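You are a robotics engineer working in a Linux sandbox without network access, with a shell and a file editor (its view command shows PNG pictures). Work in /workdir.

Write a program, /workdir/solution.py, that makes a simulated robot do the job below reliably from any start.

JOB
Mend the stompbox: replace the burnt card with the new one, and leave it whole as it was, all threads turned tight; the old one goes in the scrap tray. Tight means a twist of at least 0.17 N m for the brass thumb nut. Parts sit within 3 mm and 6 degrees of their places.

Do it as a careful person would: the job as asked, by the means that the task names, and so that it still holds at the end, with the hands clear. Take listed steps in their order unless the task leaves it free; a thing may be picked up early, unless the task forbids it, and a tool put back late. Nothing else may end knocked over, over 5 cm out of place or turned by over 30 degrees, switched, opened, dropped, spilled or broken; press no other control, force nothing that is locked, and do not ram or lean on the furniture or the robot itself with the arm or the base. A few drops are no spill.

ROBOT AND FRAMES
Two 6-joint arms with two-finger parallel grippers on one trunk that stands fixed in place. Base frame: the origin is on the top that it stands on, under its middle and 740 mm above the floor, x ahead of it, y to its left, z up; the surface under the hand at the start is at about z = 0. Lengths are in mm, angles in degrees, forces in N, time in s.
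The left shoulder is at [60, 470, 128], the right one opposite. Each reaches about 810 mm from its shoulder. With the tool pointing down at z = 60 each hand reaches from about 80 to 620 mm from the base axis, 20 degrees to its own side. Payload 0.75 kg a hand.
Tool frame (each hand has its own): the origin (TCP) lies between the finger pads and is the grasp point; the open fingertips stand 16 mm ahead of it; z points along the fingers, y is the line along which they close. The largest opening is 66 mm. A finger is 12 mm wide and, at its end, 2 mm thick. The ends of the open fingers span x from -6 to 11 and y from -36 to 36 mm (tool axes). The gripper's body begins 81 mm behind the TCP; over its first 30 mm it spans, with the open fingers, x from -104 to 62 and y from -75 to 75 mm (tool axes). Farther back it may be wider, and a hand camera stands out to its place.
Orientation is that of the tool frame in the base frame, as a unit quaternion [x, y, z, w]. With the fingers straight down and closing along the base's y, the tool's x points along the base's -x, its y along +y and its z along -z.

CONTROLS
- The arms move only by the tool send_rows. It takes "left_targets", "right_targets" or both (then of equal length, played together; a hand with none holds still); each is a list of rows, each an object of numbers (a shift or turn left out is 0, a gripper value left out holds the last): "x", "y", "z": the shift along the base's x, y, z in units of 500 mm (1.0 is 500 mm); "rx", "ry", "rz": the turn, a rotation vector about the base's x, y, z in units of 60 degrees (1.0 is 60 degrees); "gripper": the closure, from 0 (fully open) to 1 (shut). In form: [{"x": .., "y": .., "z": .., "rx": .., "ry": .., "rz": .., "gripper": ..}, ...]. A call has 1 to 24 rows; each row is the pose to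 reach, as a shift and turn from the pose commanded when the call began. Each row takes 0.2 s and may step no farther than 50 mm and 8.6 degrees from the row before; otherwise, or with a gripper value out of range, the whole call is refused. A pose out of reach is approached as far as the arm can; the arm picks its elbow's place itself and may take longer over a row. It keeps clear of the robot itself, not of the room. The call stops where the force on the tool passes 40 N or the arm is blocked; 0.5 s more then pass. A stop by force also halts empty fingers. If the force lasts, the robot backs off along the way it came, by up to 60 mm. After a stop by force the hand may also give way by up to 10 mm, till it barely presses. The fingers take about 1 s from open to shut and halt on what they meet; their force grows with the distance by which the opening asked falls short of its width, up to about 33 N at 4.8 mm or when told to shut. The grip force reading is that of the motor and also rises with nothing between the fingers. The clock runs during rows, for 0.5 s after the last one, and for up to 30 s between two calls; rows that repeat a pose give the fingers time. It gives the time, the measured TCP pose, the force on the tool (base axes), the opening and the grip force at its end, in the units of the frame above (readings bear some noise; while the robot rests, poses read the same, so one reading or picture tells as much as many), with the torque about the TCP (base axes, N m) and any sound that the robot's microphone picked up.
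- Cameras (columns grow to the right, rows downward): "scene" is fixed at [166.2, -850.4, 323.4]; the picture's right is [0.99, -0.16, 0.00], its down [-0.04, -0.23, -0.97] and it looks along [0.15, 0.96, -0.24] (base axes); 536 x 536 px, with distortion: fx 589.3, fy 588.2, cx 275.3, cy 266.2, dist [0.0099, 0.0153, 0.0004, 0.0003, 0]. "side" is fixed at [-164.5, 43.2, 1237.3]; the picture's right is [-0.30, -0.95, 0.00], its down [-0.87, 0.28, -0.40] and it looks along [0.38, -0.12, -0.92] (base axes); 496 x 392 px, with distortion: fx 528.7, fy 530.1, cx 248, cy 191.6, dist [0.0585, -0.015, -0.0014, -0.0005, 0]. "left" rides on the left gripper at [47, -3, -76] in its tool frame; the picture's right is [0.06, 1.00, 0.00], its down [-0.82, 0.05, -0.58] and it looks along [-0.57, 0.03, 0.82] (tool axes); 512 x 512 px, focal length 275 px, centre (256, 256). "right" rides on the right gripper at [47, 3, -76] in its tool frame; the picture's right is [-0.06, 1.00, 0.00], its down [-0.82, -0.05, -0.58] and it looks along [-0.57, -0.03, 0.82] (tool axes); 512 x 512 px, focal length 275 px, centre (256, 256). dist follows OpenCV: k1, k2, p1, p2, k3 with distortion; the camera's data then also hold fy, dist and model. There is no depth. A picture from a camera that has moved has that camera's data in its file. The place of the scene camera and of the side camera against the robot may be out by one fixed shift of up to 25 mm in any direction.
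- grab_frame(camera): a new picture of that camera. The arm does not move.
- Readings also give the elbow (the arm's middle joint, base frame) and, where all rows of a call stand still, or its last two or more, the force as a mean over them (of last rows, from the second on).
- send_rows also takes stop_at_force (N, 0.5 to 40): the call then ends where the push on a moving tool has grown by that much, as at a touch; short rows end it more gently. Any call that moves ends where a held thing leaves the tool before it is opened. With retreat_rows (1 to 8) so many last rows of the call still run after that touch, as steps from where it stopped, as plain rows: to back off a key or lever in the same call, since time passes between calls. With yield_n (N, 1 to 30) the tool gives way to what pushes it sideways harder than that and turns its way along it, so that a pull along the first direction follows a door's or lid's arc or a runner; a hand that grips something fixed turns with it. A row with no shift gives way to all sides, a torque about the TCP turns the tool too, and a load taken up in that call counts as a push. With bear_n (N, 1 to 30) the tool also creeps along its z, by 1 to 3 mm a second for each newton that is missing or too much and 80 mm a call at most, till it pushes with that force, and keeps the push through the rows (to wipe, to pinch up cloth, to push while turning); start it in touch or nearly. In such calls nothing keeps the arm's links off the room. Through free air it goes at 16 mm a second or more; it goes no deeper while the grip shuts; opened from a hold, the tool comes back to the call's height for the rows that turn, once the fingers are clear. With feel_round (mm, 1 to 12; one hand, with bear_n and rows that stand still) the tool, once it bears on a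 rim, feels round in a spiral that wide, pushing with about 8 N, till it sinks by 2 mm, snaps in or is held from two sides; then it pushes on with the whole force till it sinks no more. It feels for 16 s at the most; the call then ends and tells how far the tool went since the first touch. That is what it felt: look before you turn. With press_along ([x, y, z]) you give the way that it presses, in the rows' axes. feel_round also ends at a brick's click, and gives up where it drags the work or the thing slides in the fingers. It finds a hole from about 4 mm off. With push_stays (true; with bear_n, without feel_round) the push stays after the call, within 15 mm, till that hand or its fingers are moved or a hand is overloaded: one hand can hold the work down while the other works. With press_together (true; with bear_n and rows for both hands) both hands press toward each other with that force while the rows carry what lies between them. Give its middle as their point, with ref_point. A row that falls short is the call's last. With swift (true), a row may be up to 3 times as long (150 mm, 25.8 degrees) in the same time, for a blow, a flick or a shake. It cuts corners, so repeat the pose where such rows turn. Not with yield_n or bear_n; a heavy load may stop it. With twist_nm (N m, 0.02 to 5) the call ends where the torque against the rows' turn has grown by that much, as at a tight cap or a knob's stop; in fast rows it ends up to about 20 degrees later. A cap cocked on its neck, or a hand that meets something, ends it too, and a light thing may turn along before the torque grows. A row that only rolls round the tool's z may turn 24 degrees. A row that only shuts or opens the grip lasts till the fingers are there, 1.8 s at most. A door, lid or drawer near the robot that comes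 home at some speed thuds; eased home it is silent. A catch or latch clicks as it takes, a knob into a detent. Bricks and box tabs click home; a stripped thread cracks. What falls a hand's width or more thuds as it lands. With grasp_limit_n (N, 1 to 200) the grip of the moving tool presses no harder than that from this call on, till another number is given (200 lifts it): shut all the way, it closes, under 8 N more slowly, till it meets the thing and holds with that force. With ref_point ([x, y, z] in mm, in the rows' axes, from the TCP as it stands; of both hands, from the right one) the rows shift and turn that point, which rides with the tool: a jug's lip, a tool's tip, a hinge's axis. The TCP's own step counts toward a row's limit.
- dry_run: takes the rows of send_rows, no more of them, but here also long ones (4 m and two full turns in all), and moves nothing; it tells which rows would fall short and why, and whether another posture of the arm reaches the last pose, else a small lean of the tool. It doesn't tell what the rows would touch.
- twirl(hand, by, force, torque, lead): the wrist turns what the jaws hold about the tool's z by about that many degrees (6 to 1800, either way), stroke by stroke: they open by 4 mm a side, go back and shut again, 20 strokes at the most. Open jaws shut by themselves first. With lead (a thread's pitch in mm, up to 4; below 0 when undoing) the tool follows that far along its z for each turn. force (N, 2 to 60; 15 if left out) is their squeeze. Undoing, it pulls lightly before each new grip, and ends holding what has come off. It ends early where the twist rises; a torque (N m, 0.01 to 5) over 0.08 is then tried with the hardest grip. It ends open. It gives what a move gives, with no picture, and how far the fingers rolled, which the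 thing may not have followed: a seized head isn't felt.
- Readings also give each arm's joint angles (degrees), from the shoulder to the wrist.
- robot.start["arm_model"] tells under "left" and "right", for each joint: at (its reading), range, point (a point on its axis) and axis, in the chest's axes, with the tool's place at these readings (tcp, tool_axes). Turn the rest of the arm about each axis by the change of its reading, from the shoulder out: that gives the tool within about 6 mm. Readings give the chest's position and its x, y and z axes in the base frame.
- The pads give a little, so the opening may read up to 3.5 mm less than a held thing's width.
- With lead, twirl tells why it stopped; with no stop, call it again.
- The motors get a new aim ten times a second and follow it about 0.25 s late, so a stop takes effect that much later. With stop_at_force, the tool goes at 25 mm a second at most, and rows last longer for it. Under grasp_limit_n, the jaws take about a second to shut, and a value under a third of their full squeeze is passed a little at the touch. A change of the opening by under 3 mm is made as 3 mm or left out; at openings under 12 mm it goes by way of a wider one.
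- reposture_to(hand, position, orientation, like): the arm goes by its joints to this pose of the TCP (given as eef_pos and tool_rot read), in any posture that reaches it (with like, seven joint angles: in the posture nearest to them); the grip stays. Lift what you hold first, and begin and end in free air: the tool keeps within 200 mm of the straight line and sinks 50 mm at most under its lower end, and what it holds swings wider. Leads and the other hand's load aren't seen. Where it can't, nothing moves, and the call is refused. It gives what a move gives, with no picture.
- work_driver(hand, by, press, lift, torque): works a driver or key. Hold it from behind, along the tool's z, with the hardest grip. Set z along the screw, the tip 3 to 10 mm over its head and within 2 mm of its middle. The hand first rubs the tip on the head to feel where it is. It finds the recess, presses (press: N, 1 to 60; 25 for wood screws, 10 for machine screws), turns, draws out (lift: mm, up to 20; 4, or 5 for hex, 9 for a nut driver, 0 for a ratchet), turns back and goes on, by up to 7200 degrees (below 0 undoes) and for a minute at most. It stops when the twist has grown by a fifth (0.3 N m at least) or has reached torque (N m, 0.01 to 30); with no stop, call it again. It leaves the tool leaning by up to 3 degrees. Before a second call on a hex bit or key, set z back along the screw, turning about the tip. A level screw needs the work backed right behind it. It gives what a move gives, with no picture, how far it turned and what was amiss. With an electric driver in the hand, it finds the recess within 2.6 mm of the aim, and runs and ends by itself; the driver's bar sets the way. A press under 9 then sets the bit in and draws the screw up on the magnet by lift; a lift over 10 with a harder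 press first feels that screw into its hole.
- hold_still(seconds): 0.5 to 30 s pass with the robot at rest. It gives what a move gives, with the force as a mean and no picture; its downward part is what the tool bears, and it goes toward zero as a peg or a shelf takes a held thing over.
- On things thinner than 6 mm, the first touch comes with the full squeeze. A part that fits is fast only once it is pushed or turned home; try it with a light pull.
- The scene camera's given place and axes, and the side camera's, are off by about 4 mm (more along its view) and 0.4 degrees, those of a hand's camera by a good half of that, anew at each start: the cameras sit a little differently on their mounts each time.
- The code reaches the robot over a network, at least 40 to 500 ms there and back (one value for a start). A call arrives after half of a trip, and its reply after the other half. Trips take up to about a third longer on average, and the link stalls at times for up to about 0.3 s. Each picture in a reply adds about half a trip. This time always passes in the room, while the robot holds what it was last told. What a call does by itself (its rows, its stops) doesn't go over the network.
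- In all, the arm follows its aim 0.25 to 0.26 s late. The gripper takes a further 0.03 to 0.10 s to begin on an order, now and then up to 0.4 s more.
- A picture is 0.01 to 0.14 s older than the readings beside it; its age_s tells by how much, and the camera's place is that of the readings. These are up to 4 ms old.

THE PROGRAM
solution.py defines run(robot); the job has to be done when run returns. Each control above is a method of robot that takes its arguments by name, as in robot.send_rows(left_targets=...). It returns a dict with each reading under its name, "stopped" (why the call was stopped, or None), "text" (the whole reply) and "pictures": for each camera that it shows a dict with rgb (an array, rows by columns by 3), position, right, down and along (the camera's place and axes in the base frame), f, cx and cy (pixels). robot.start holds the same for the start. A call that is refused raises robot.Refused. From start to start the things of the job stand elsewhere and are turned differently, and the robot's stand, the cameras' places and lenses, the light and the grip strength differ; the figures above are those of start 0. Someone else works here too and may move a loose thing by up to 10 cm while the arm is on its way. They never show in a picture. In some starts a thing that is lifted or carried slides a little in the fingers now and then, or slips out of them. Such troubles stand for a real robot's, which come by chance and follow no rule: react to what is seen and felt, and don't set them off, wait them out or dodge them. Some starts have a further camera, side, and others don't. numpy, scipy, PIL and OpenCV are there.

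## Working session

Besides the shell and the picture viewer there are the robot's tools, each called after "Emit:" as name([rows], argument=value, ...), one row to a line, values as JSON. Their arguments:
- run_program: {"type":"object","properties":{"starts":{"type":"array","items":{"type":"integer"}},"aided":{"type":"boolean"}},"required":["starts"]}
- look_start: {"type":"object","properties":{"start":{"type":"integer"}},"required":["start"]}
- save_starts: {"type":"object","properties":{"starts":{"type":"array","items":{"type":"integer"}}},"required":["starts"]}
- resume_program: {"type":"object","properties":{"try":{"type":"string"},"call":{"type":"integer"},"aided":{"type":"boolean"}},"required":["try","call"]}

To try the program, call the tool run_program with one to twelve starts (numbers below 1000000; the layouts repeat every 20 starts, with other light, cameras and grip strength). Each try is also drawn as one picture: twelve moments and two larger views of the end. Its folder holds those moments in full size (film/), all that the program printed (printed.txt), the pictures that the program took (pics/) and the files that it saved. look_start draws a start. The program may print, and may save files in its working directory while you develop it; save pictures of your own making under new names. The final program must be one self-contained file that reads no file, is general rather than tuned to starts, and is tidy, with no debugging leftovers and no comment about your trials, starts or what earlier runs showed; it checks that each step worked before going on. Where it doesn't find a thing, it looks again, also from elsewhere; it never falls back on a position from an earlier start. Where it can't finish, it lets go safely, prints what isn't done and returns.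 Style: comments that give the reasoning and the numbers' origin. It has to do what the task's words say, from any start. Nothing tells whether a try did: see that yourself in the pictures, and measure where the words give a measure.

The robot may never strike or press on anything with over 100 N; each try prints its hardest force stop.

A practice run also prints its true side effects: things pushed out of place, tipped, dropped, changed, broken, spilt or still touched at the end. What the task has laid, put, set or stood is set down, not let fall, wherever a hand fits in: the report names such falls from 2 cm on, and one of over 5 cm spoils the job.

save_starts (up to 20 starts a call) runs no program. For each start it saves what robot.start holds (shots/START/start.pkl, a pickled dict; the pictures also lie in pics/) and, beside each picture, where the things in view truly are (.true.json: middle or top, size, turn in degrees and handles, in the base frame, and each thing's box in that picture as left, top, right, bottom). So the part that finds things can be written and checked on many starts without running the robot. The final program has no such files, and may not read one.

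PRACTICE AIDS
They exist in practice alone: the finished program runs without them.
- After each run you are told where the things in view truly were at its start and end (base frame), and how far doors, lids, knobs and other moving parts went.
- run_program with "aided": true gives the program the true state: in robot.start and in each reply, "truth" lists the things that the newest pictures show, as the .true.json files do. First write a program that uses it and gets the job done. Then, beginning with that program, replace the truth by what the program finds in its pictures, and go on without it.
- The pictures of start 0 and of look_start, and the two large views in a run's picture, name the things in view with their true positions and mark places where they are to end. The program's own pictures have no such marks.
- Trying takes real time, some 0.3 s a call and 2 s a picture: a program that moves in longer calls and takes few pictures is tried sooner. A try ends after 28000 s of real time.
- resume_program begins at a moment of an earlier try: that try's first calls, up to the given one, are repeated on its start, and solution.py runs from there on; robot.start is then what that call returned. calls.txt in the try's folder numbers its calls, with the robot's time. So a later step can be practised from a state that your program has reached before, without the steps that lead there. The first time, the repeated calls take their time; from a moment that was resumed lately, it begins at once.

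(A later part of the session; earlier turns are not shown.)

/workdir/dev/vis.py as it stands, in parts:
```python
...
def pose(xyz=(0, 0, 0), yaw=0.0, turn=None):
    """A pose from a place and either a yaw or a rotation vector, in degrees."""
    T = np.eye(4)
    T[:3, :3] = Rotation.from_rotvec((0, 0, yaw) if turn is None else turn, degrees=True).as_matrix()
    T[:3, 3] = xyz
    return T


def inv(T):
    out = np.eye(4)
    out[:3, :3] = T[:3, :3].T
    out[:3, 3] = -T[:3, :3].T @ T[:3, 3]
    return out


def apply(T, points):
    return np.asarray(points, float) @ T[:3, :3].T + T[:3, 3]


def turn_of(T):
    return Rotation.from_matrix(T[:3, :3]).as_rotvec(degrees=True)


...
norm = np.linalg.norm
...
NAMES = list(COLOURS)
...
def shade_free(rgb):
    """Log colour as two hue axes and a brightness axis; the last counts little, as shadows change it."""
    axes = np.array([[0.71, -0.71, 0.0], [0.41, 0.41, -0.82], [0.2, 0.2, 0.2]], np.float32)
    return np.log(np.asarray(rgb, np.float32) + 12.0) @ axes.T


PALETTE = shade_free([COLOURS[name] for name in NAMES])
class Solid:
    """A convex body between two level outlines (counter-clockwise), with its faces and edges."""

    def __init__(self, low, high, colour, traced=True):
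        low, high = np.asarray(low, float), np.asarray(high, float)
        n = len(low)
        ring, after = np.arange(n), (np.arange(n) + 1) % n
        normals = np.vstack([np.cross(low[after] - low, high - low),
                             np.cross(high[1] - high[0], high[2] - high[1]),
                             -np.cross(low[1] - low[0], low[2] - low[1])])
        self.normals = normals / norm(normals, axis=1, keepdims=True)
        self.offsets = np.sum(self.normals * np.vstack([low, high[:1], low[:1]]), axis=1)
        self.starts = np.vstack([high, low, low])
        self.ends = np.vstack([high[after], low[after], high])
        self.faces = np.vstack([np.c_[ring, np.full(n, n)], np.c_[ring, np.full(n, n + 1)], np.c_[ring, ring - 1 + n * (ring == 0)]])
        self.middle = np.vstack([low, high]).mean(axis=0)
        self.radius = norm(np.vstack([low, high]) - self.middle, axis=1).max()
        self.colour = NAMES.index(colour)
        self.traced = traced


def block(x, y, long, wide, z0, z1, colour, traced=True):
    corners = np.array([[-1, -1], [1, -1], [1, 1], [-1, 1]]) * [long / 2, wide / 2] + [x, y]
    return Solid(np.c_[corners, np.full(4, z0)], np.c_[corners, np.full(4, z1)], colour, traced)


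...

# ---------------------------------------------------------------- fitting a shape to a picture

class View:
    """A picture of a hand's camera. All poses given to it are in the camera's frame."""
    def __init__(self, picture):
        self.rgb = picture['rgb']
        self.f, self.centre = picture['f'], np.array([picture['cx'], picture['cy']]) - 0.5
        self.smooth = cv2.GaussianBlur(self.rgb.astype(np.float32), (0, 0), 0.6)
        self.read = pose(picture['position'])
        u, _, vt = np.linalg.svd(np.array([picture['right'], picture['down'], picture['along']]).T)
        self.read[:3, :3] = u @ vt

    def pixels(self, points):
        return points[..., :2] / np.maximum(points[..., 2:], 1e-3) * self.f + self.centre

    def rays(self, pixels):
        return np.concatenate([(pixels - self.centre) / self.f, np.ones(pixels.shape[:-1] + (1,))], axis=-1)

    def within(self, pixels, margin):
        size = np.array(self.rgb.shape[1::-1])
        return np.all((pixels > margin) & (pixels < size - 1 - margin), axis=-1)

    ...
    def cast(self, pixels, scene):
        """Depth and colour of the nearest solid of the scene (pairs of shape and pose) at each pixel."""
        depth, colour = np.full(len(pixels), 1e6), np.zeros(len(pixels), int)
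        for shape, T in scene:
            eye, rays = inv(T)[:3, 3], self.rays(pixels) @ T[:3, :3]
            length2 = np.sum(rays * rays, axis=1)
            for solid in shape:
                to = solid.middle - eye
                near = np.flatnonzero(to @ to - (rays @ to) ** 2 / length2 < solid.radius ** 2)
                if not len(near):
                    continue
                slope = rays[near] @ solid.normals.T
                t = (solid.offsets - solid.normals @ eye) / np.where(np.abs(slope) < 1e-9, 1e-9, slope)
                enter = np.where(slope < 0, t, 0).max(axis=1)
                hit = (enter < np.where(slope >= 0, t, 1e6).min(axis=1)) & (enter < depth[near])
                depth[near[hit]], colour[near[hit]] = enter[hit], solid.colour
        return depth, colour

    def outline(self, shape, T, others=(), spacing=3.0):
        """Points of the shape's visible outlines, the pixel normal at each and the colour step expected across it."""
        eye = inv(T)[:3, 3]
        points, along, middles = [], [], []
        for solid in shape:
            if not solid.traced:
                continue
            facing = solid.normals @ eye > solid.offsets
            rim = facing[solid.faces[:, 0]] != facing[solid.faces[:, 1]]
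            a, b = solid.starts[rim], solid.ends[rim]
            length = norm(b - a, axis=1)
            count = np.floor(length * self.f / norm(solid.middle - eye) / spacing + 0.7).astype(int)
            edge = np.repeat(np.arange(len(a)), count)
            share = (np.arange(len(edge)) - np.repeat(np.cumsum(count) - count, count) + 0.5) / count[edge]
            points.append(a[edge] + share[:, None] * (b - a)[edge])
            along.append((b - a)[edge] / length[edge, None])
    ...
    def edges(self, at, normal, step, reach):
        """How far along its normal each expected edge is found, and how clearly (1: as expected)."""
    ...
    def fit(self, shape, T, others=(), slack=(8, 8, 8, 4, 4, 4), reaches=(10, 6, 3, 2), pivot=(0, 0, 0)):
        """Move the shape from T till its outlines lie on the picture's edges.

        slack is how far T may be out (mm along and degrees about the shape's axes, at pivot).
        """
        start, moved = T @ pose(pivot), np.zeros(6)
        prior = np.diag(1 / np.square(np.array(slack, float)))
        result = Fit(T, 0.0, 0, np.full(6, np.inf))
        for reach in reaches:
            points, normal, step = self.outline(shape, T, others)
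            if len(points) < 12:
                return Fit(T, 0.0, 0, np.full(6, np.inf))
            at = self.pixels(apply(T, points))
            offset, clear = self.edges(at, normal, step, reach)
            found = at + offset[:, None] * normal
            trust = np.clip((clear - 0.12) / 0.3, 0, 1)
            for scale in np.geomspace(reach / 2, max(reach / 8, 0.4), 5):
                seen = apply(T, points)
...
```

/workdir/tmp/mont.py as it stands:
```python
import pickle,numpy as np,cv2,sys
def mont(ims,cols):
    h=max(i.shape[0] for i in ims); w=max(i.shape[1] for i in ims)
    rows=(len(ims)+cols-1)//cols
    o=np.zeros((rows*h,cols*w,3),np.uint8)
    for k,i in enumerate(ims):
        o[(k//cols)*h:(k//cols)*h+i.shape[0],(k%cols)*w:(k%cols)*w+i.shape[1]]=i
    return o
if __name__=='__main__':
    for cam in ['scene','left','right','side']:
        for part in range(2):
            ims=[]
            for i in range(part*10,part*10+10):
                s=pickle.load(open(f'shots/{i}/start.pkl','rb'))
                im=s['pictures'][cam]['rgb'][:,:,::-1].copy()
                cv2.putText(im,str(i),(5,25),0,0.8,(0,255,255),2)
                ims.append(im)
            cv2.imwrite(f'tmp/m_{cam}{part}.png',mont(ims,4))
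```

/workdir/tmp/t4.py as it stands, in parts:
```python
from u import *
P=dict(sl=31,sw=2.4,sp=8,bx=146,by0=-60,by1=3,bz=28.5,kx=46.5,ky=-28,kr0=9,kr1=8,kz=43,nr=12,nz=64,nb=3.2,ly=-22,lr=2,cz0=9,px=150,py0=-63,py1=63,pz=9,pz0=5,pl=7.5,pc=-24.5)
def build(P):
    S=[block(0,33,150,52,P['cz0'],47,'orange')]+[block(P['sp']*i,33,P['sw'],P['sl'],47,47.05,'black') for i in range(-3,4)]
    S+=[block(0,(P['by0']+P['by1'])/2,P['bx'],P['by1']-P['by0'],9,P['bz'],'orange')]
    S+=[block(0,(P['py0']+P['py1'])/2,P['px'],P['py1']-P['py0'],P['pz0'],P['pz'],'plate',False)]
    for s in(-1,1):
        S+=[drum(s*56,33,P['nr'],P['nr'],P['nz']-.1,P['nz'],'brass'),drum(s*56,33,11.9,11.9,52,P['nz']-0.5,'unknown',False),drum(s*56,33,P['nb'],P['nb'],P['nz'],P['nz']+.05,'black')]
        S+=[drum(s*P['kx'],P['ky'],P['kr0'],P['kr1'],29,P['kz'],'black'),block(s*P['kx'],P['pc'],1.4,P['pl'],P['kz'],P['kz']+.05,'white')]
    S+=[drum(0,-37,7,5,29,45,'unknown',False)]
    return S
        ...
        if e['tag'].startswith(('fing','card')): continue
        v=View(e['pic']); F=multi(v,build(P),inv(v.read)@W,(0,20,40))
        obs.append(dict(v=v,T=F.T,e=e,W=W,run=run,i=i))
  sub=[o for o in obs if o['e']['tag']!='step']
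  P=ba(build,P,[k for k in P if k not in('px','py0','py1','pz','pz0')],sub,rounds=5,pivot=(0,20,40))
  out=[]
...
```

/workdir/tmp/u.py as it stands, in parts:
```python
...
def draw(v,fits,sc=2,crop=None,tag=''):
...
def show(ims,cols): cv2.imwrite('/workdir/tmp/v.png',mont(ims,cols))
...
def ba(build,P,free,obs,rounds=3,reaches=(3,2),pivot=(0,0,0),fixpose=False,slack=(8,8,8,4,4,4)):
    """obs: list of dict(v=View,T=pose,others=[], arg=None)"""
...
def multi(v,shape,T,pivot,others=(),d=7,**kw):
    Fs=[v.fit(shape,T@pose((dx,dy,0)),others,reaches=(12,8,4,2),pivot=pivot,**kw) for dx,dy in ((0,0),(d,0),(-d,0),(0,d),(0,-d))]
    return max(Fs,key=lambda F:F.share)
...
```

View /workdir/tmp/v.png

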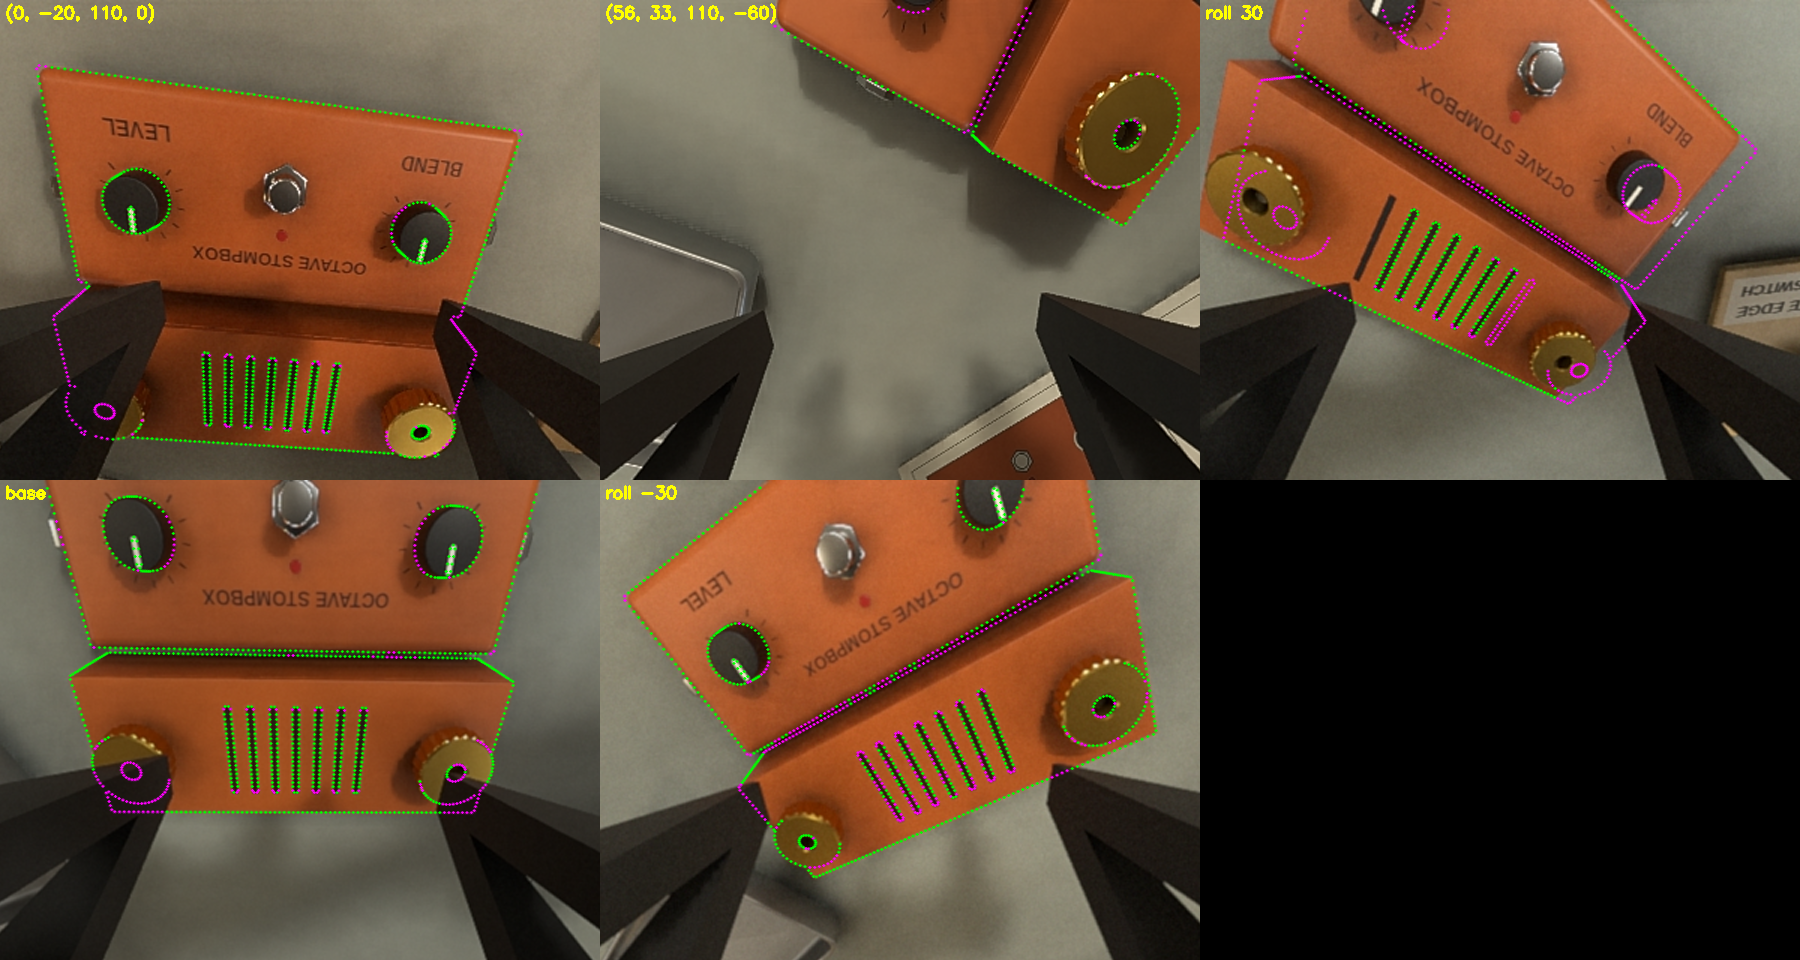

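```bash
cd /workdir; python3 - <<'E'
import re
s=open('dev/vis.py').read()
s=s.replace('''    """A convex body between two level outlines (counter-clockwise), with its faces and edges."""

    def __init__(self, low, high, colour, traced=True):''','''    """A convex body between two level outlines (counter-clockwise), with its faces and edges.

    Its outline is searched for no farther off than scope (mm), so that it isn't mixed up with a like neighbour.
    """

    def __init__(self, low, high, colour, scope=np.inf):''')
s=s.replace('self.traced = traced','self.scope = scope').replace('colour, traced=True','colour, scope=np.inf').replace('colour, traced)','colour, scope)')
s=s.replace('def outline(self, shape, T, others=(), spacing=3.0):','def outline(self, shape, T, others, reach, spacing=3.0):')
s=s.replace('''            if not solid.traced:
                continue
''','''            if solid.scope * self.f < max(reach - 2, 0.01) * norm(solid.middle - eye):
                continue
''')
s=s.replace('self.outline(shape, T, others)','self.outline(shape, T, others, reach)')
open('dev/vis.py','w').write(s)
s=open('tmp/t4.py').read()
s=s.replace("P=dict(sl=31,sw=2.4,sp=8,bx=146,by0=-60,by1=3,bz=28.5,kx=46.5,ky=-28,kr0=9,kr1=8,kz=43,nr=12,nz=64,","P=dict(sl=33.6,sw=2.4,sp=8,bx=150,by0=-63,by1=2.8,bz=24.9,kx=47,ky=-30,kr0=9,kr1=8.4,kz=40,nr=12.5,nz=63.5,").replace("pc=-24.5","pc=-26")
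s=s.replace("47.05,'black')","47.05,'black',2)").replace("'white')","'white',2)").replace("29,P['kz']","25.5,P['kz']").replace("7,5,29,45","7,5,25,42")
open('tmp/t4.py','w').write(s)
E
python3 tmp/t4.py; cat > tmp/t5.py <<'E'
from u import *
out=pickle.load(open('tmp/camposes.pkl','rb'))
def mount(h):
    s=1 if h=='left' else -1
    M=pose((47,-3*s,-76)); A=np.array([[0.058*s,0.998,0],[-0.8175,0.048*s,-0.5745],[-0.5737,0.033*s,0.8184]]).T
    u,_,vt=np.linalg.svd(A); M[:3,:3]=u@vt; return M
for run,i,h,tag,rd,tr,q,sh,sp,cp in out:
    if run!=sys.argv[1] or (tag=='step' and h=='right') : continue
    a=rd@inv(mount(h)); b=tr@inv(mount(h))
    print(i,h[0],tag[:18].ljust(18),'%.2f'%sh,'dp',b[:3,3]-a[:3,3],'dr',turn_of(b@inv(a)),'| tool',(inv(a)@b)[:3,3],turn_of(inv(a)@b),q[[0,1,3,4,5,6]].round(1))
E
python3 tmp/t5.py 004_start9
```

```text
rms 0.262 share 0.71 sl=33.69(0.05) sw=2.36(0.01) sp=8.03(0.00) bx=150.04(0.08) by0=-63.00(0.03) by1=2.62(0.03) bz=24.49(0.10) kx=47.21(0.02) ky=-30.19(0.02) kr0=8.93(0.02) kr1=8.48(0.02) kz=39.72(0.08) nr=12.65(0.02) nz=63.40(0.05) nb=3.20(0.02) ly=-22.00(1.41) lr=2.00(1.41) cz0=11.09(0.22) pl=7.39(0.08) pc=-26.17(0.04)
7 l base               0.38 dp [ 7.01 -2.04 -2.93] dr [ 4.61 -0.98 -0.89] | tool [-6.97  2.27  2.84] [-4.37  1.78  0.83] [66.2 27.5 71.4  0.8 81.5 31.7]
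8 l step               0.41 dp [ 3.87 -0.61 -2.86] dr [ 3.74 -3.12 -0.52] | tool [-3.56  1.7   2.82] [-4.85 -0.46  0.5 ] [66.2 27.6 71.   0.6 81.3 31.6]
9 l step               0.38 dp [ 8.87 -2.49 -2.67] dr [ 5.03 -0.09 -0.95] | tool [-8.76  2.95  2.55] [-4.21  2.77  0.89] [66.3 27.7 71.3  0.5 81.6 31.8]
10 l step               0.68 dp [ 8.94  6.39 -3.35] dr [ 3.24 -3.19 -0.62] | tool [-3.72 10.35  3.31] [-4.48 -0.77  0.61] [67.1 27.7 71.3  0.3 81.1 32.2]
11 l step               0.65 dp [ 8.75  6.52 -3.47] dr [ 3.12 -3.29 -0.64] | tool [-3.46 10.39  3.34] [-4.45 -0.9   0.63] [68.  27.7 71.7  0.7 80.5 32.8]
12 l step               0.71 dp [ 8.88  6.3  -3.15] dr [ 3.29 -3.12 -0.44] | tool [-3.92 10.14  3.19] [-4.49 -0.74  0.26] [66.1 33.2 62.9  0.3 86.2 31.8]
13 l step               0.35 dp [-0.63 -6.54 -3.35] dr [ 3.21 -3.15 -0.6 ] | tool [-3.28 -5.74  3.27] [-4.45 -0.75  0.52] [66.3 32.2 65.7  0.5 83.1 31.3]
14 l step               0.32 dp [-0.32 -7.33 -3.42] dr [ 3.73 -2.85 -0.64] | tool [-4.04 -6.11  3.43] [-4.71 -0.16  0.56] [65.5 29.3 69.9  1.3 81.3 29.9]
15 l step               0.39 dp [ 3.39  0.   -3.64] dr [ 3.52 -3.55 -0.61] | tool [-2.8   2.03  3.57] [-4.93 -0.85  0.58] [65.5 29.2 70.9  1.3 79.9 29.9]
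16 l step               0.70 dp [ 8.44  6.76 -3.86] dr [ 3.28 -3.15 -0.85] | tool [-3.11 10.43  3.64] [-4.52 -0.67  0.71] [65.5 29.  73.1  1.6 79.2 29.8]
17 l step               0.70 dp [ 8.87  6.34 -3.02] dr [ 3.19 -3.22 -0.75] | tool [-3.46 10.26  3.27] [-4.48 -0.75  0.71] [66.6 29.  72.6 -0.9 79.4 30.7]
18 l step               0.40 dp [ 7.22 -2.   -3.01] dr [ 4.98 -0.47 -0.99] | tool [-7.15  2.45  2.83] [-4.39  2.44  0.87] [65.2 28.9 72.1  0.9 80.1 30.3]
19 l step               0.71 dp [ 8.59  6.49 -3.27] dr [ 3.29 -3.15 -0.81] | tool [-3.51 10.16  3.31] [-4.5  -0.77  0.76] [65.9 28.9 73.   0.  78.9 31.7]
20 l step               0.71 dp [ 8.71  6.3  -3.09] dr [ 3.31 -3.16 -0.68] | tool [-3.41 10.16  3.23] [-4.55 -0.63  0.6 ] [66.1 27.6 72.8 -0.4 80.9 30.1]
21 l step               0.38 dp [ 8.66 -2.9  -2.52] dr [ 5.08 -0.05 -1.01] | tool [-8.79  2.48  2.53] [-4.22  2.82  1.03] [66.3 27.6 72.2 -0.5 80.7 31.8]
22 l step               0.41 dp [ 3.82 -0.08 -3.54] dr [ 3.48 -3.18 -0.66] | tool [-3.29  2.25  3.35] [-4.7  -0.52  0.45] [64.9 33.  66.5  2.3 82.4 28.5]
23 l step               0.66 dp [ 8.66  6.35 -3.77] dr [ 3.26 -3.15 -0.73] | tool [-3.29 10.28  3.61] [-4.49 -0.62  0.72] [66.  30.  70.8  0.9 79.  29.7]
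24 l step               0.39 dp [ 4.32 -0.16 -3.14] dr [ 3.12 -3.26 -0.6 ] | tool [-3.68  2.29  3.12] [-4.43 -0.9   0.52] [66.9 31.5 67.6 -0.2 82.  31.9]
25 l step               0.40 dp [ 3.8   0.1  -3.66] dr [ 3.15 -3.31 -0.69] | tool [-3.09  2.24  3.64] [-4.46 -0.99  0.71] [66.6 30.9 70.1  0.4 78.8 32.4]
26 l step               0.70 dp [ 8.73  6.65 -3.77] dr [ 3.13 -3.3  -0.91] | tool [-3.53 10.45  3.6 ] [-4.47 -0.94  0.8 ] [66.7 30.1 73.1  1.3 77.8 31.8]
27 l step               0.68 dp [ 8.64  6.64 -3.42] dr [ 3.16 -3.25 -0.86] | tool [-3.4  10.37  3.37] [-4.48 -0.87  0.72] [66.7 29.2 73.6  0.7 78.8 31.6]
28 l roll -90           0.77 dp [ 9.4   0.3  -4.13] dr [ 3.38 -3.13 -0.52] | tool [5.63 7.71 3.8 ] [-0.64  4.58  0.35] [ 66.9  26.9  70.5   1.5  84.2 -58.1]
29 l roll -60           0.75 dp [10.54  2.27 -3.76] dr [ 3.44 -3.06 -0.54] | tool [ 3.21 10.39  3.46] [-2.73  3.72  0.42] [ 66.8  27.1  70.3   1.4  83.6 -28.7]
30 l roll -30           0.75 dp [10.19  4.45 -3.43] dr [ 3.35 -3.14 -0.58] | tool [-0.27 11.18  3.21] [-4.26  1.73  0.49] [66.8 27.1 71.1  1.2 82.5  1.2]
31 l roll 0             0.31 dp [-0.42 -6.48 -2.9 ] dr [ 2.94 -3.16 -0.76] | tool [-3.42 -5.55  2.86] [-4.23 -0.9   0.71] [66.8 27.  71.8  0.5 81.8 31.4]
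32 l roll 30            0.76 dp [ 6.76  7.19 -3.37] dr [ 3.3  -3.31 -0.58] | tool [-6.11  7.72  3.43] [-3.59 -3.01  0.54] [67.  26.9 71.9  0.  81.8 61.7]
33 l roll 60            0.78 dp [ 5.07  6.55 -3.12] dr [ 3.42 -3.15 -0.5 ] | tool [-7.31  3.73  3.3 ] [-1.75 -4.32  0.46] [67.4 26.9 71.9 -0.9 82.1 92.4]
34 l roll 90            0.76 dp [ 2.97  5.74 -3.07] dr [ 3.25 -3.26 -0.51] | tool [-6.29  0.84  3.3 ] [ 0.82 -4.54  0.43] [ 67.6  26.8  71.5  -1.3  83.2 122.4]
42 r base               0.63 dp [-2.43  7.52 -1.47] dr [ 2.29 -0.46 -0.87] | tool [6.32 4.79 1.33] [-2.13  0.95  0.9 ] [ 68.3  35.9  57.6  -0.8  87.3 103.1]
51 r roll -90           0.77 dp [-4.82  4.91 -1.86] dr [ 2.45  0.18 -0.8 ] | tool [ 3.52 -5.98  1.63] [0.86 2.3  0.8 ] [ 69.9  38.7  50.7  -1.1  93.  175.1]
52 r roll -60           0.74 dp [-3.7   6.08 -1.22] dr [ 2.43 -0.17 -0.88] | tool [ 6.84 -2.13  0.95] [-0.71  2.31  0.9 ] [ 69.9  38.7  51.5  -1.2  91.5 146. ]
53 r roll -30           0.72 dp [-2.94  7.27 -1.66] dr [ 2.32 -0.46 -0.79] | tool [7.31 2.99 1.37] [-1.92  1.36  0.82] [ 69.8  38.6  52.6  -1.   90.6 115.5]
54 r roll 0             0.74 dp [-2.88  8.94 -1.46] dr [ 2.42 -0.49 -0.84] | tool [5.23 7.85 1.21] [-2.45  0.21  0.87] [69.6 38.  53.8 -0.6 89.6 85.4]
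55 r roll 30            0.72 dp [-3.14  9.93 -1.4 ] dr [ 2.67 -0.36 -0.83] | tool [ 0.67 10.42  1.22] [-2.51 -0.98  0.83] [69.5 37.8 54.1 -0.2 89.2 55.7]
56 r roll 60            0.76 dp [-4.3  10.71 -1.31] dr [ 2.81 -0.31 -0.8 ] | tool [-4.35 10.7   1.2 ] [-1.83 -2.17  0.78] [69.3 37.7 54.2  0.3 89.2 25.4]
57 r roll 90            0.78 dp [-5.94 11.08 -1.72] dr [ 2.77 -0.33 -0.95] | tool [-9.08  8.71  1.68] [-0.46 -2.78  0.88] [69.  37.7 54.1  1.  89.8 -5.1]
```

```bash
cd /workdir; cat >> tmp/u.py <<'E'
def mount(h):
    s=1 if h=='left' else -1
    M=pose((47,-3*s,-76)); A=np.array([[0.058*s,0.998,0],[-0.8175,0.048*s,-0.5745],[-0.5737,0.033*s,0.8184]]).T
    u,_,vt=np.linalg.svd(A); M[:3,:3]=u@vt; return M
E
cat > tmp/t6.py <<'E'
from u import *
log=pickle.load(open('runs/004_start9/log.pkl','rb'))
ims=[]
for i in (0,2,4):
    v=View(log[i]['pic']); g=(np.clip(v.rgb[:,:,::-1]/140.,0,1)**0.6*255).astype(np.uint8)
    im=cv2.resize(g[150:400,60:440],None,fx=2,fy=2,interpolation=cv2.INTER_CUBIC); ims.append(im)
# nominal mount from readings
for run in ('003_start3','004_start9','004_start10'):
  log=pickle.load(open(f'runs/{run}/log.pkl','rb'))
  for h in ('left','right'):
    D=[inv(mount(h))@inv(np.block([[e['R'],e['p'][:,None]],[np.zeros((1,3)),np.ones((1,1))]]))@View(e['pic']).read for e in log if e['hand']==h]
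    D=[mount(h)@d for d in D]
    print(run,h,np.median([d[:3,3] for d in D],0),np.median([turn_of(d@inv(mount(h))) for d in D],0),{e['pic']['f'] for e in log if e['hand']==h})
for i in range(0,20,3):
    s=pickle.load(open(f'shots/{i}/start.pkl','rb'))
    for h in ('left','right'):
        T=pose(s[h+'_eef_pos']); T[:3,:3]=Rotation.from_quat(s[h+'_tool_rot']).as_matrix()
        d=inv(T)@View(s['pictures'][h]).read; print(i,h,d[:3,3],turn_of(d@inv(mount(h))),s['pictures'][h]['f'],s['pictures'][h]['cx'],end=' | ')
    print()
show(ims,3)
E
python3 tmp/t6.py
```

```text
003_start3 left [ 47.28  -2.61 -76.59] [-0.    0.02  0.01] {275.4}
003_start3 right [ 46.5    2.8  -76.41] [ 0.03 -0.01  0.16] {275.4}
004_start9 left [ 46.99  -2.97 -76.63] [-0.02 -0.01 -0.11] {275.4}
004_start9 right [ 48.02   3.24 -76.5 ] [-0.01  0.01  0.08] {275.4}
004_start10 left [ 46.83  -2.68 -76.63] [-0.06  0.02 -0.09] {275.4}
004_start10 right [ 47.54   2.13 -76.43] [-0.    0.05  0.07] {275.4}
0 left [ 46.8   -2.69 -76.6 ] [-0.16 -0.02 -0.01] 275.4 256.0 | 0 right [ 47.03   1.78 -76.38] [ 0.01 -0.07  0.05] 275.4 256.0 | 
3 left [ 47.47  -2.62 -76.3 ] [0.09 0.01 0.01] 275.4 256.0 | 3 right [ 46.4    3.08 -76.35] [-0.04  0.04  0.17] 275.4 256.0 | 
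6 left [ 47.05  -2.8  -76.41] [-0.01 -0.1  -0.04] 275.4 256.0 | 6 right [ 47.36   2.06 -76.28] [-0.02 -0.1  -0.01] 275.4 256.0 | 
9 left [ 47.21  -3.19 -76.72] [-0.   -0.06 -0.09] 275.4 256.0 | 9 right [ 47.65   3.46 -76.4 ] [ 0.   -0.02  0.1 ] 275.4 256.0 | 
12 left [ 47.62  -2.89 -77.01] [ 0.01 -0.09 -0.06] 275.4 256.0 | 12 right [ 47.21   4.19 -76.94] [-0.01 -0.11  0.04] 275.4 256.0 | 
15 left [ 46.76  -3.1  -76.52] [ 0.07  0.01 -0.22] 275.4 256.0 | 15 right [ 47.49   3.55 -76.4 ] [0.08 0.03 0.1 ] 275.4 256.0 | 
18 left [ 47.02  -2.69 -76.92] [-0.01 -0.14 -0.1 ] 275.4 256.0 | 18 right [ 47.31   1.4  -76.86] [ 0.06 -0.02  0.11] 275.4 256.0 | 
```

View /workdir/tmp/v.png

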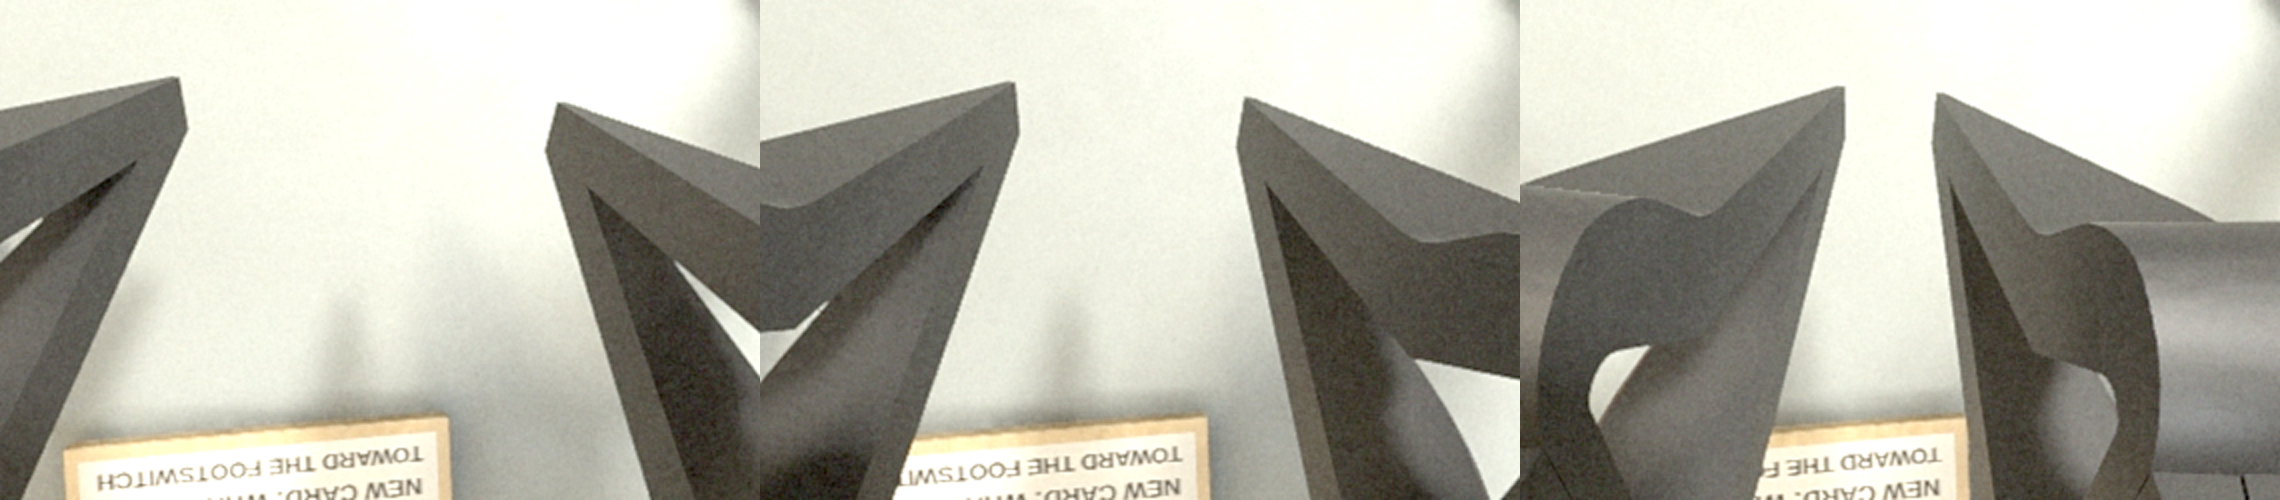

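```bash
cd /workdir; cat > tmp/t7.py <<'E'
from u import *
P=dict(tw=6,tt=2,x1=14,x0=-14,yi=1.5,yo=20,yi0=1.5)
def build(P,w):
    S=[]
    for s in(-1,1):
        lo=np.array([[P['x0'],w/2+P['yi'],-24],[P['x1'],w/2+P['yi'],-24],[P['x1'],w/2+P['yo'],-24],[P['x0'],w/2+P['yo'],-24]])
        hi=np.array([[-P['tw'],w/2,16],[P['tw'],w/2,16],[P['tw'],w/2+P['tt'],16],[-P['tw'],w/2+P['tt'],16]])
        if s<0: lo=lo[::-1]*[1,-1,1]; hi=hi[::-1]*[1,-1,1]
        S.append(Solid(lo,hi,'black'))
    return S
if __name__=='__main__':
  obs=[]
  for run in ('004_start9','004_start10'):
    log=pickle.load(open(f'runs/{run}/log.pkl','rb'))
    for e in log:
        if e['tag'] in('fing 0.00','fing 0.20','fing 0.40','fing 0.60'):
            v=View(e['pic']); F=v.fit(build(P,e['w']),inv(mount(e['hand'])),slack=(4,4,3,.01,.01,.01),reaches=(20,14,8,4))
            obs.append(dict(v=v,T=F.T,arg=e['w'],e=e,run=run,slack=(4,4,3,.01,.01,.01)))
  for k in range(2):
    P=ba(build,P,['tw','x1','x0','yi','yo','tt'],obs,rounds=4,reaches=(8,4) if k==0 else (2,))
  for o in obs: print(o['run'],o['e']['hand'],o['arg'],inv(o['T'])[:3,3],'%.2f'%o['F'].share,o['F'].spread[:3])
  show([draw(o['v'],[o['F']],1.5,(0,150,512,400),o['e']['tag']) for o in obs[0:12:3]],2)
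E
python3 tmp/t7.py
```

```text
rms 0.289 share 0.64 tw=4.92(0.03) x1=11.63(0.05) x0=-19.43(0.13) yi=3.98(0.06) yo=24.00(0.09) tt=2.15(0.15)
rms 0.275 share 0.64 tw=4.91(0.04) x1=11.58(0.05) x0=-19.86(0.14) yi=4.18(0.06) yo=24.14(0.10) tt=2.20(0.19)
004_start9 left 66.1 [ 43.16   1.75 -74.58] 0.52 [0.07 0.05 0.23]
004_start9 left 52.9 [ 42.84   1.69 -75.43] 0.51 [0.08 0.05 0.25]
004_start9 left 40.0 [ 42.99   1.66 -75.43] 0.52 [0.11 0.05 0.31]
004_start9 left 25.9 [ 42.93   1.61 -74.79] 0.57 [0.16 0.05 0.45]
004_start9 left 66.1 [ 43.16   1.75 -74.57] 0.52 [0.07 0.05 0.21]
004_start9 right 66.1 [ 40.88   3.82 -75.45] 0.68 [0.07 0.05 0.23]
004_start9 right 52.9 [ 40.74   3.83 -75.21] 0.67 [0.08 0.05 0.25]
004_start9 right 40.0 [ 40.92   3.87 -75.38] 0.66 [0.09 0.05 0.27]
004_start9 right 25.9 [ 40.89   3.89 -75.03] 0.66 [0.15 0.05 0.43]
004_start9 right 66.1 [ 40.88   3.82 -75.45] 0.68 [0.07 0.05 0.23]
004_start10 left 66.0 [ 41.49  -1.9  -77.18] 0.68 [0.07 0.05 0.22]
004_start10 left 53.0 [ 41.53  -1.91 -77.16] 0.67 [0.08 0.05 0.26]
004_start10 left 40.0 [ 41.58  -1.92 -77.08] 0.66 [0.09 0.05 0.27]
004_start10 left 26.0 [ 41.67  -1.92 -76.98] 0.67 [0.15 0.05 0.44]
004_start10 left 65.8 [ 41.56  -1.9  -77.38] 0.67 [0.07 0.05 0.21]
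004_start10 right 66.0 [ 41.3    3.15 -71.45] 0.70 [0.07 0.05 0.2 ]
004_start10 right 53.0 [ 41.34   3.16 -71.43] 0.65 [0.07 0.05 0.22]
004_start10 right 40.0 [ 41.39   3.15 -71.38] 0.67 [0.1  0.05 0.29]
004_start10 right 26.0 [ 41.46   3.16 -71.14] 0.67 [0.12 0.05 0.31]
004_start10 right 66.0 [ 41.3    3.15 -71.45] 0.69 [0.07 0.05 0.21]
```

View /workdir/tmp/v.png

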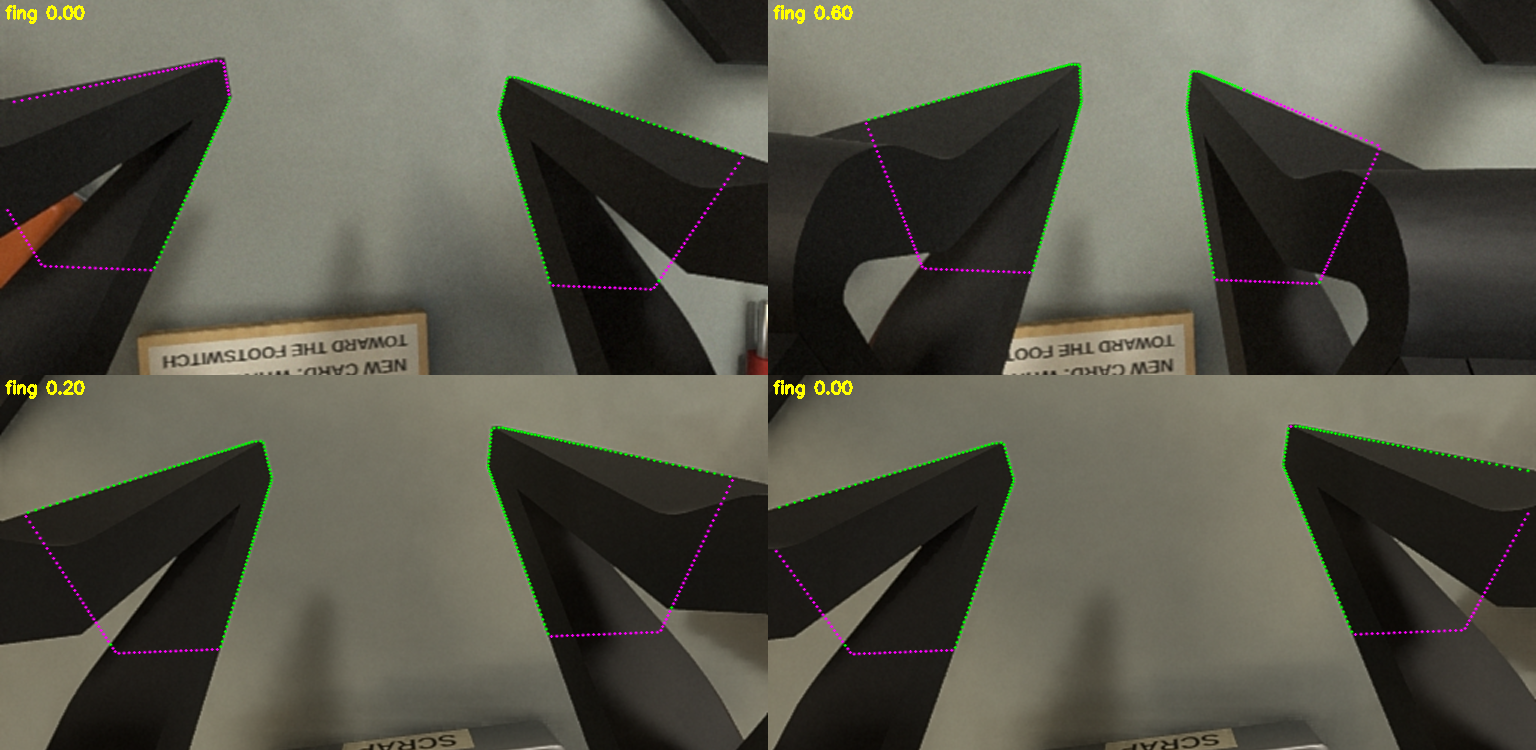

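```bash
cd /workdir; python3 - <<'E'
s=open('dev/vis.py').read()
s=s.replace('''# ---------------------------------------------------------------- fitting''','''def cast(shape, eyes, rays, depth, colour):
    """Lower depth and set colour wherever a ray meets a solid of the shape sooner."""
    eyes = np.broadcast_to(eyes, rays.shape)
    length2 = np.sum(rays * rays, axis=1)
    for solid in shape:
        to = solid.middle - eyes
        near = np.flatnonzero(np.sum(to * to, axis=1) - np.sum(rays * to, axis=1) ** 2 / length2 < solid.radius ** 2)
        if len(near):
            slope = rays[near] @ solid.normals.T
            t = (solid.offsets - eyes[near] @ solid.normals.T) / np.where(np.abs(slope) < 1e-9, 1e-9, slope)
            enter = np.where(slope < 0, t, 0).max(axis=1)
            hit = (enter < np.where(slope >= 0, t, 1e6).min(axis=1)) & (enter < depth[near])
            depth[near[hit]], colour[near[hit]] = enter[hit], solid.colour


def swatches(shape, margin, counts):
    """Spots of the shape as seen from above, so many of each colour; 'table' spots lie in a margin round it."""
    corners = np.vstack([solid.starts for solid in shape])
    spots = np.random.default_rng(0).uniform(corners.min(axis=0) - margin, corners.max(axis=0) + margin, (6000, 3))
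    spots[:, 2] = 200
    depth, colour = np.full(len(spots), 200 - corners[:, 2].max() / 2), np.zeros(len(spots), int)
    found = np.full(len(spots), 1e6)
    cast(shape, spots, np.tile([0.0, 0.0, -1.0], (len(spots), 1)), found, colour)
    spots[:, 2] -= np.where(found < 1e6, found, depth)
    return {name: spots[colour == NAMES.index(name)][:count] for name, count in counts.items()}


# ---------------------------------------------------------------- fitting''')
a=s.index("        for shape, T in scene:\n            eye, rays"); b=s.index("        return depth, colour")
s=s[:a]+"        for shape, T in scene:\n            cast(shape, inv(T)[:3, 3], self.rays(pixels) @ T[:3, :3], depth, colour)\n"+s[b:]
s=s.replace('''    def outline(self''','''    def likeness(self, name):
        """For each pixel, how like that colour it is, from 0 to 1."""
        if name not in self.likes:
            apart = np.sum((self.logs - PALETTE[NAMES.index(name)]) ** 2 * [1, 1, 2 if name in ('black', 'white') else 0.5], axis=2)
            self.likes[name] = np.exp(-apart / (2 * 0.22 ** 2))
        return self.likes[name]

    def search(self, spots, T, radius, turn, step, hidden=None):
        """The shift and turn in the plane of T at which the picture best shows the spots' colours, and a score.

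        The first colour is the part's own: 'table' spots may show anything else.
        """
        size = max(norm(points[:, :2], axis=1).max() for points in spots.values())
        shifts = np.mgrid[-radius:radius + 0.1:step, -radius:radius + 0.1:step].reshape(2, -1).T
        shifts = np.c_[shifts, np.zeros(len(shifts))] @ T[:3, :3].T
        total = sum(len(points) for points in spots.values())
        best = (-np.inf, T)
        for yaw in np.linspace(-turn, turn, 1 + 2 * int(np.ceil(np.radians(turn) * size / step / 1.3))):
            turned, score = T @ pose(yaw=yaw), 0
            for name, points in spots.items():
                at = self.pixels(apply(turned, points) + shifts[:, None])
                column, row = np.clip(np.rint(at), 0, np.array(self.rgb.shape[1::-1]) - 1).astype(int).transpose(2, 0, 1)
                like = 1 - self.likeness(next(iter(spots)))[row, column] if name == 'table' else self.likeness(name)[row, column]
                seen = self.within(at, 0) if hidden is None else self.within(at, 0) & ~hidden[row, column]
                score = score + np.sum((2 * like - 1 + (0 if name == 'table' else 0.3)) * seen, axis=1) / total
            k = np.argmax(score)
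            if score[k] > best[0]:
                best = (score[k], pose(shifts[k]) @ turned)
        return best[1], best[0]

    def outline(self''')
s=s.replace("        self.read = pose(picture['position'])","        self.logs, self.likes = shade_free(cv2.GaussianBlur(self.smooth, (0, 0), 1.2)), {}\n        self.read = pose(picture['position'])")
open('dev/vis.py','w').write(s)
s=open('tmp/t4.py').read()
s=s.replace("F=multi(v,build(P),inv(v.read)@W,(0,20,40))","T,sc=v.search(SP,inv(v.read)@W,24,5,3); F=v.fit(build(P),T,reaches=(12,8,5,3,2),pivot=(0,20,40),slack=(5,5,5,4,4,4))")
s=s.replace("  obs=[]","  obs=[]; SP=swatches(build(P),12,dict(orange=120,black=50,brass=40,table=100))")
s=s.replace("[k for k in P if k not in('px','py0','py1','pz','pz0')],sub,rounds=5","[k for k in P if k not in('px','py0','py1','pz','pz0','ly','lr')],sub,rounds=3")
s=s.replace("v=View(e['pic']);","v=View(e['pic']);").replace("obs.append(","v.likes={}; v.logs=None; obs.append(")
open('tmp/t4.py','w').write(s)
E
time python3 tmp/t4.py; cat > tmp/t8.py <<'E'
from u import *
import t7
out=pickle.load(open('tmp/camposes.pkl','rb'))
print('bad',[(o[0],o[1],round(o[7],2)) for o in out if o[7]<0.55])
PF=dict(tw=4.91,tt=2.2,x1=11.58,x0=-19.86,yi=4.18,yo=24.14)
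for run in ('003_start3','004_start9','004_start10'):
  log=pickle.load(open(f'runs/{run}/log.pkl','rb'))
  for h in('left','right'):
    O=[o for o in out if o[0]==run and o[2]==h and o[7]>0.6 and (o[3].startswith('roll') or run=='003_start3')]
    # given mount
    G=[inv(np.block([[e['R'],e['p'][:,None]],[np.zeros((1,3)),np.ones((1,1))]]))@View(e['pic']).read for e in log if e['hand']==h]
    Mg=pose(np.median([g[:3,3] for g in G],0),turn=np.median([turn_of(g@inv(mount(h))) for g in G],0))@pose(-mount(h)[:3,3])@mount(h)
    def res(x):
        M=pose(Mg[:3,3]+[x[0],x[1],0],turn=(x[2],x[3],0))@pose(-Mg[:3,3])@Mg; r=[]
        for o in O:
            a=o[4]@inv(Mg); b=o[5]@inv(M)
            r+=[b[:3,3]-a[:3,3]-x[4:7],(turn_of(b@inv(a))-x[7:10])*2]
        return np.concatenate(r)
    s=least_squares(res,np.zeros(10)); x=s.x
    e=[e for e in log if e['hand']==h and e['tag'] in('fing 0.00','card(200, 0)','(56, 33, 110, -60)')][0]
    v=View(e['pic']); F=v.fit(t7.build(PF,e['w']),inv(mount(h)),slack=(6,6,3,.01,.01,.01),reaches=(20,14,8,4,2))
    F2=v.fit(t7.build(PF,e['w']),F.T,slack=(6,6,3,1,1,1),reaches=(4,2,2))
    print(run,h,len(O),'rms %.2f'%s.fun.std(),'given',Mg[:3,3],'roll->',Mg[:2,3]+x[:2],x[2:4],'| fingers',inv(F.T)[:3,3],'%.2f'%F.share,'| free',inv(F2.T)[:3,3],turn_of(inv(F2.T)@inv(mount(h))),'%.2f'%F2.share,'| dp,dr',x[4:])
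E
python3 tmp/t8.py
```

```text
rms 0.262 share 0.72 sl=33.67(0.05) sw=2.36(0.01) sp=8.03(0.00) bx=150.00(0.08) by0=-62.99(0.03) by1=2.64(0.03) bz=24.57(0.10) kx=47.19(0.02) ky=-30.17(0.02) kr0=8.96(0.02) kr1=8.48(0.02) kz=39.80(0.08) nr=12.61(0.02) nz=63.45(0.05) nb=3.20(0.02) cz0=10.92(0.22) pl=7.39(0.07) pc=-26.15(0.04)
bad [('003_start3', 7, np.float64(0.55)), ('003_start3', 26, np.float64(0.31)), ('003_start3', 27, np.float64(0.41)), ('003_start3', 28, np.float64(0.41))]
003_start3 left 13 rms 0.30 given [ 47.28  -2.61 -76.59] roll-> [45.81 -0.25] [0.07 0.32] | fingers [ 42.5   -0.59 -75.28] 0.53 | free [ 41.79  -1.43 -75.99] [-0.17  0.51 -0.48] 0.65 | dp,dr [ 0.24  1.87 -0.12 -0.45  1.97  2.45]
003_start3 right 11 rms 0.57 given [ 46.5    2.8  -76.41] roll-> [48.31  4.57] [-0.2   0.11] | fingers [ 45.18   4.2  -75.61] 0.61 | free [ 44.74   4.39 -75.88] [-0.02  0.33  0.18] 0.61 | dp,dr [-1.45  6.36  0.88  0.48 -3.08  1.34]
004_start9 left 7 rms 0.17 given [ 46.99  -2.97 -76.63] roll-> [46.72  1.3 ] [ 0.08 -0.02] | fingers [ 43.15   1.75 -74.58] 0.53 | free [ 42.86   0.72 -75.38] [-0.2   0.16 -0.61] 0.70 | dp,dr [ 6.36  2.96 -3.63  3.4  -3.17 -0.56]
004_start9 right 7 rms 0.18 given [ 48.02   3.24 -76.5 ] roll-> [45.83  4.6 ] [ 0.07 -0.28] | fingers [ 40.85   3.81 -75.59] 0.68 | free [ 40.81   4.36 -75.54] [ 0.16 -0.01  0.27] 0.68 | dp,dr [-5.42  8.15 -1.79  2.65 -0.11 -0.84]
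004_start10 left 7 rms 0.19 given [ 46.83  -2.68 -76.63] roll-> [45.16 -1.96] [0.02 0.  ] | fingers [ 41.48  -1.9  -77.15] 0.67 | free [ 41.04  -2.37 -77.38] [-0.14  0.35 -0.23] 0.67 | dp,dr [ 2.11 -3.75  1.07  1.15 -3.24 -2.29]
004_start10 right 7 rms 0.15 given [ 47.54   2.13 -76.43] roll-> [45.77  2.6 ] [-0.16 -0.06] | fingers [ 41.31   3.15 -71.48] 0.69 | free [ 40.99   3.48 -71.67] [0.06 0.25 0.2 ] 0.69 | dp,dr [ 4.21 -1.24 -4.89 -1.25 -1.13  6.25]
real	0m44.658s
user	0m43.308s
sys	0m1.354s
```

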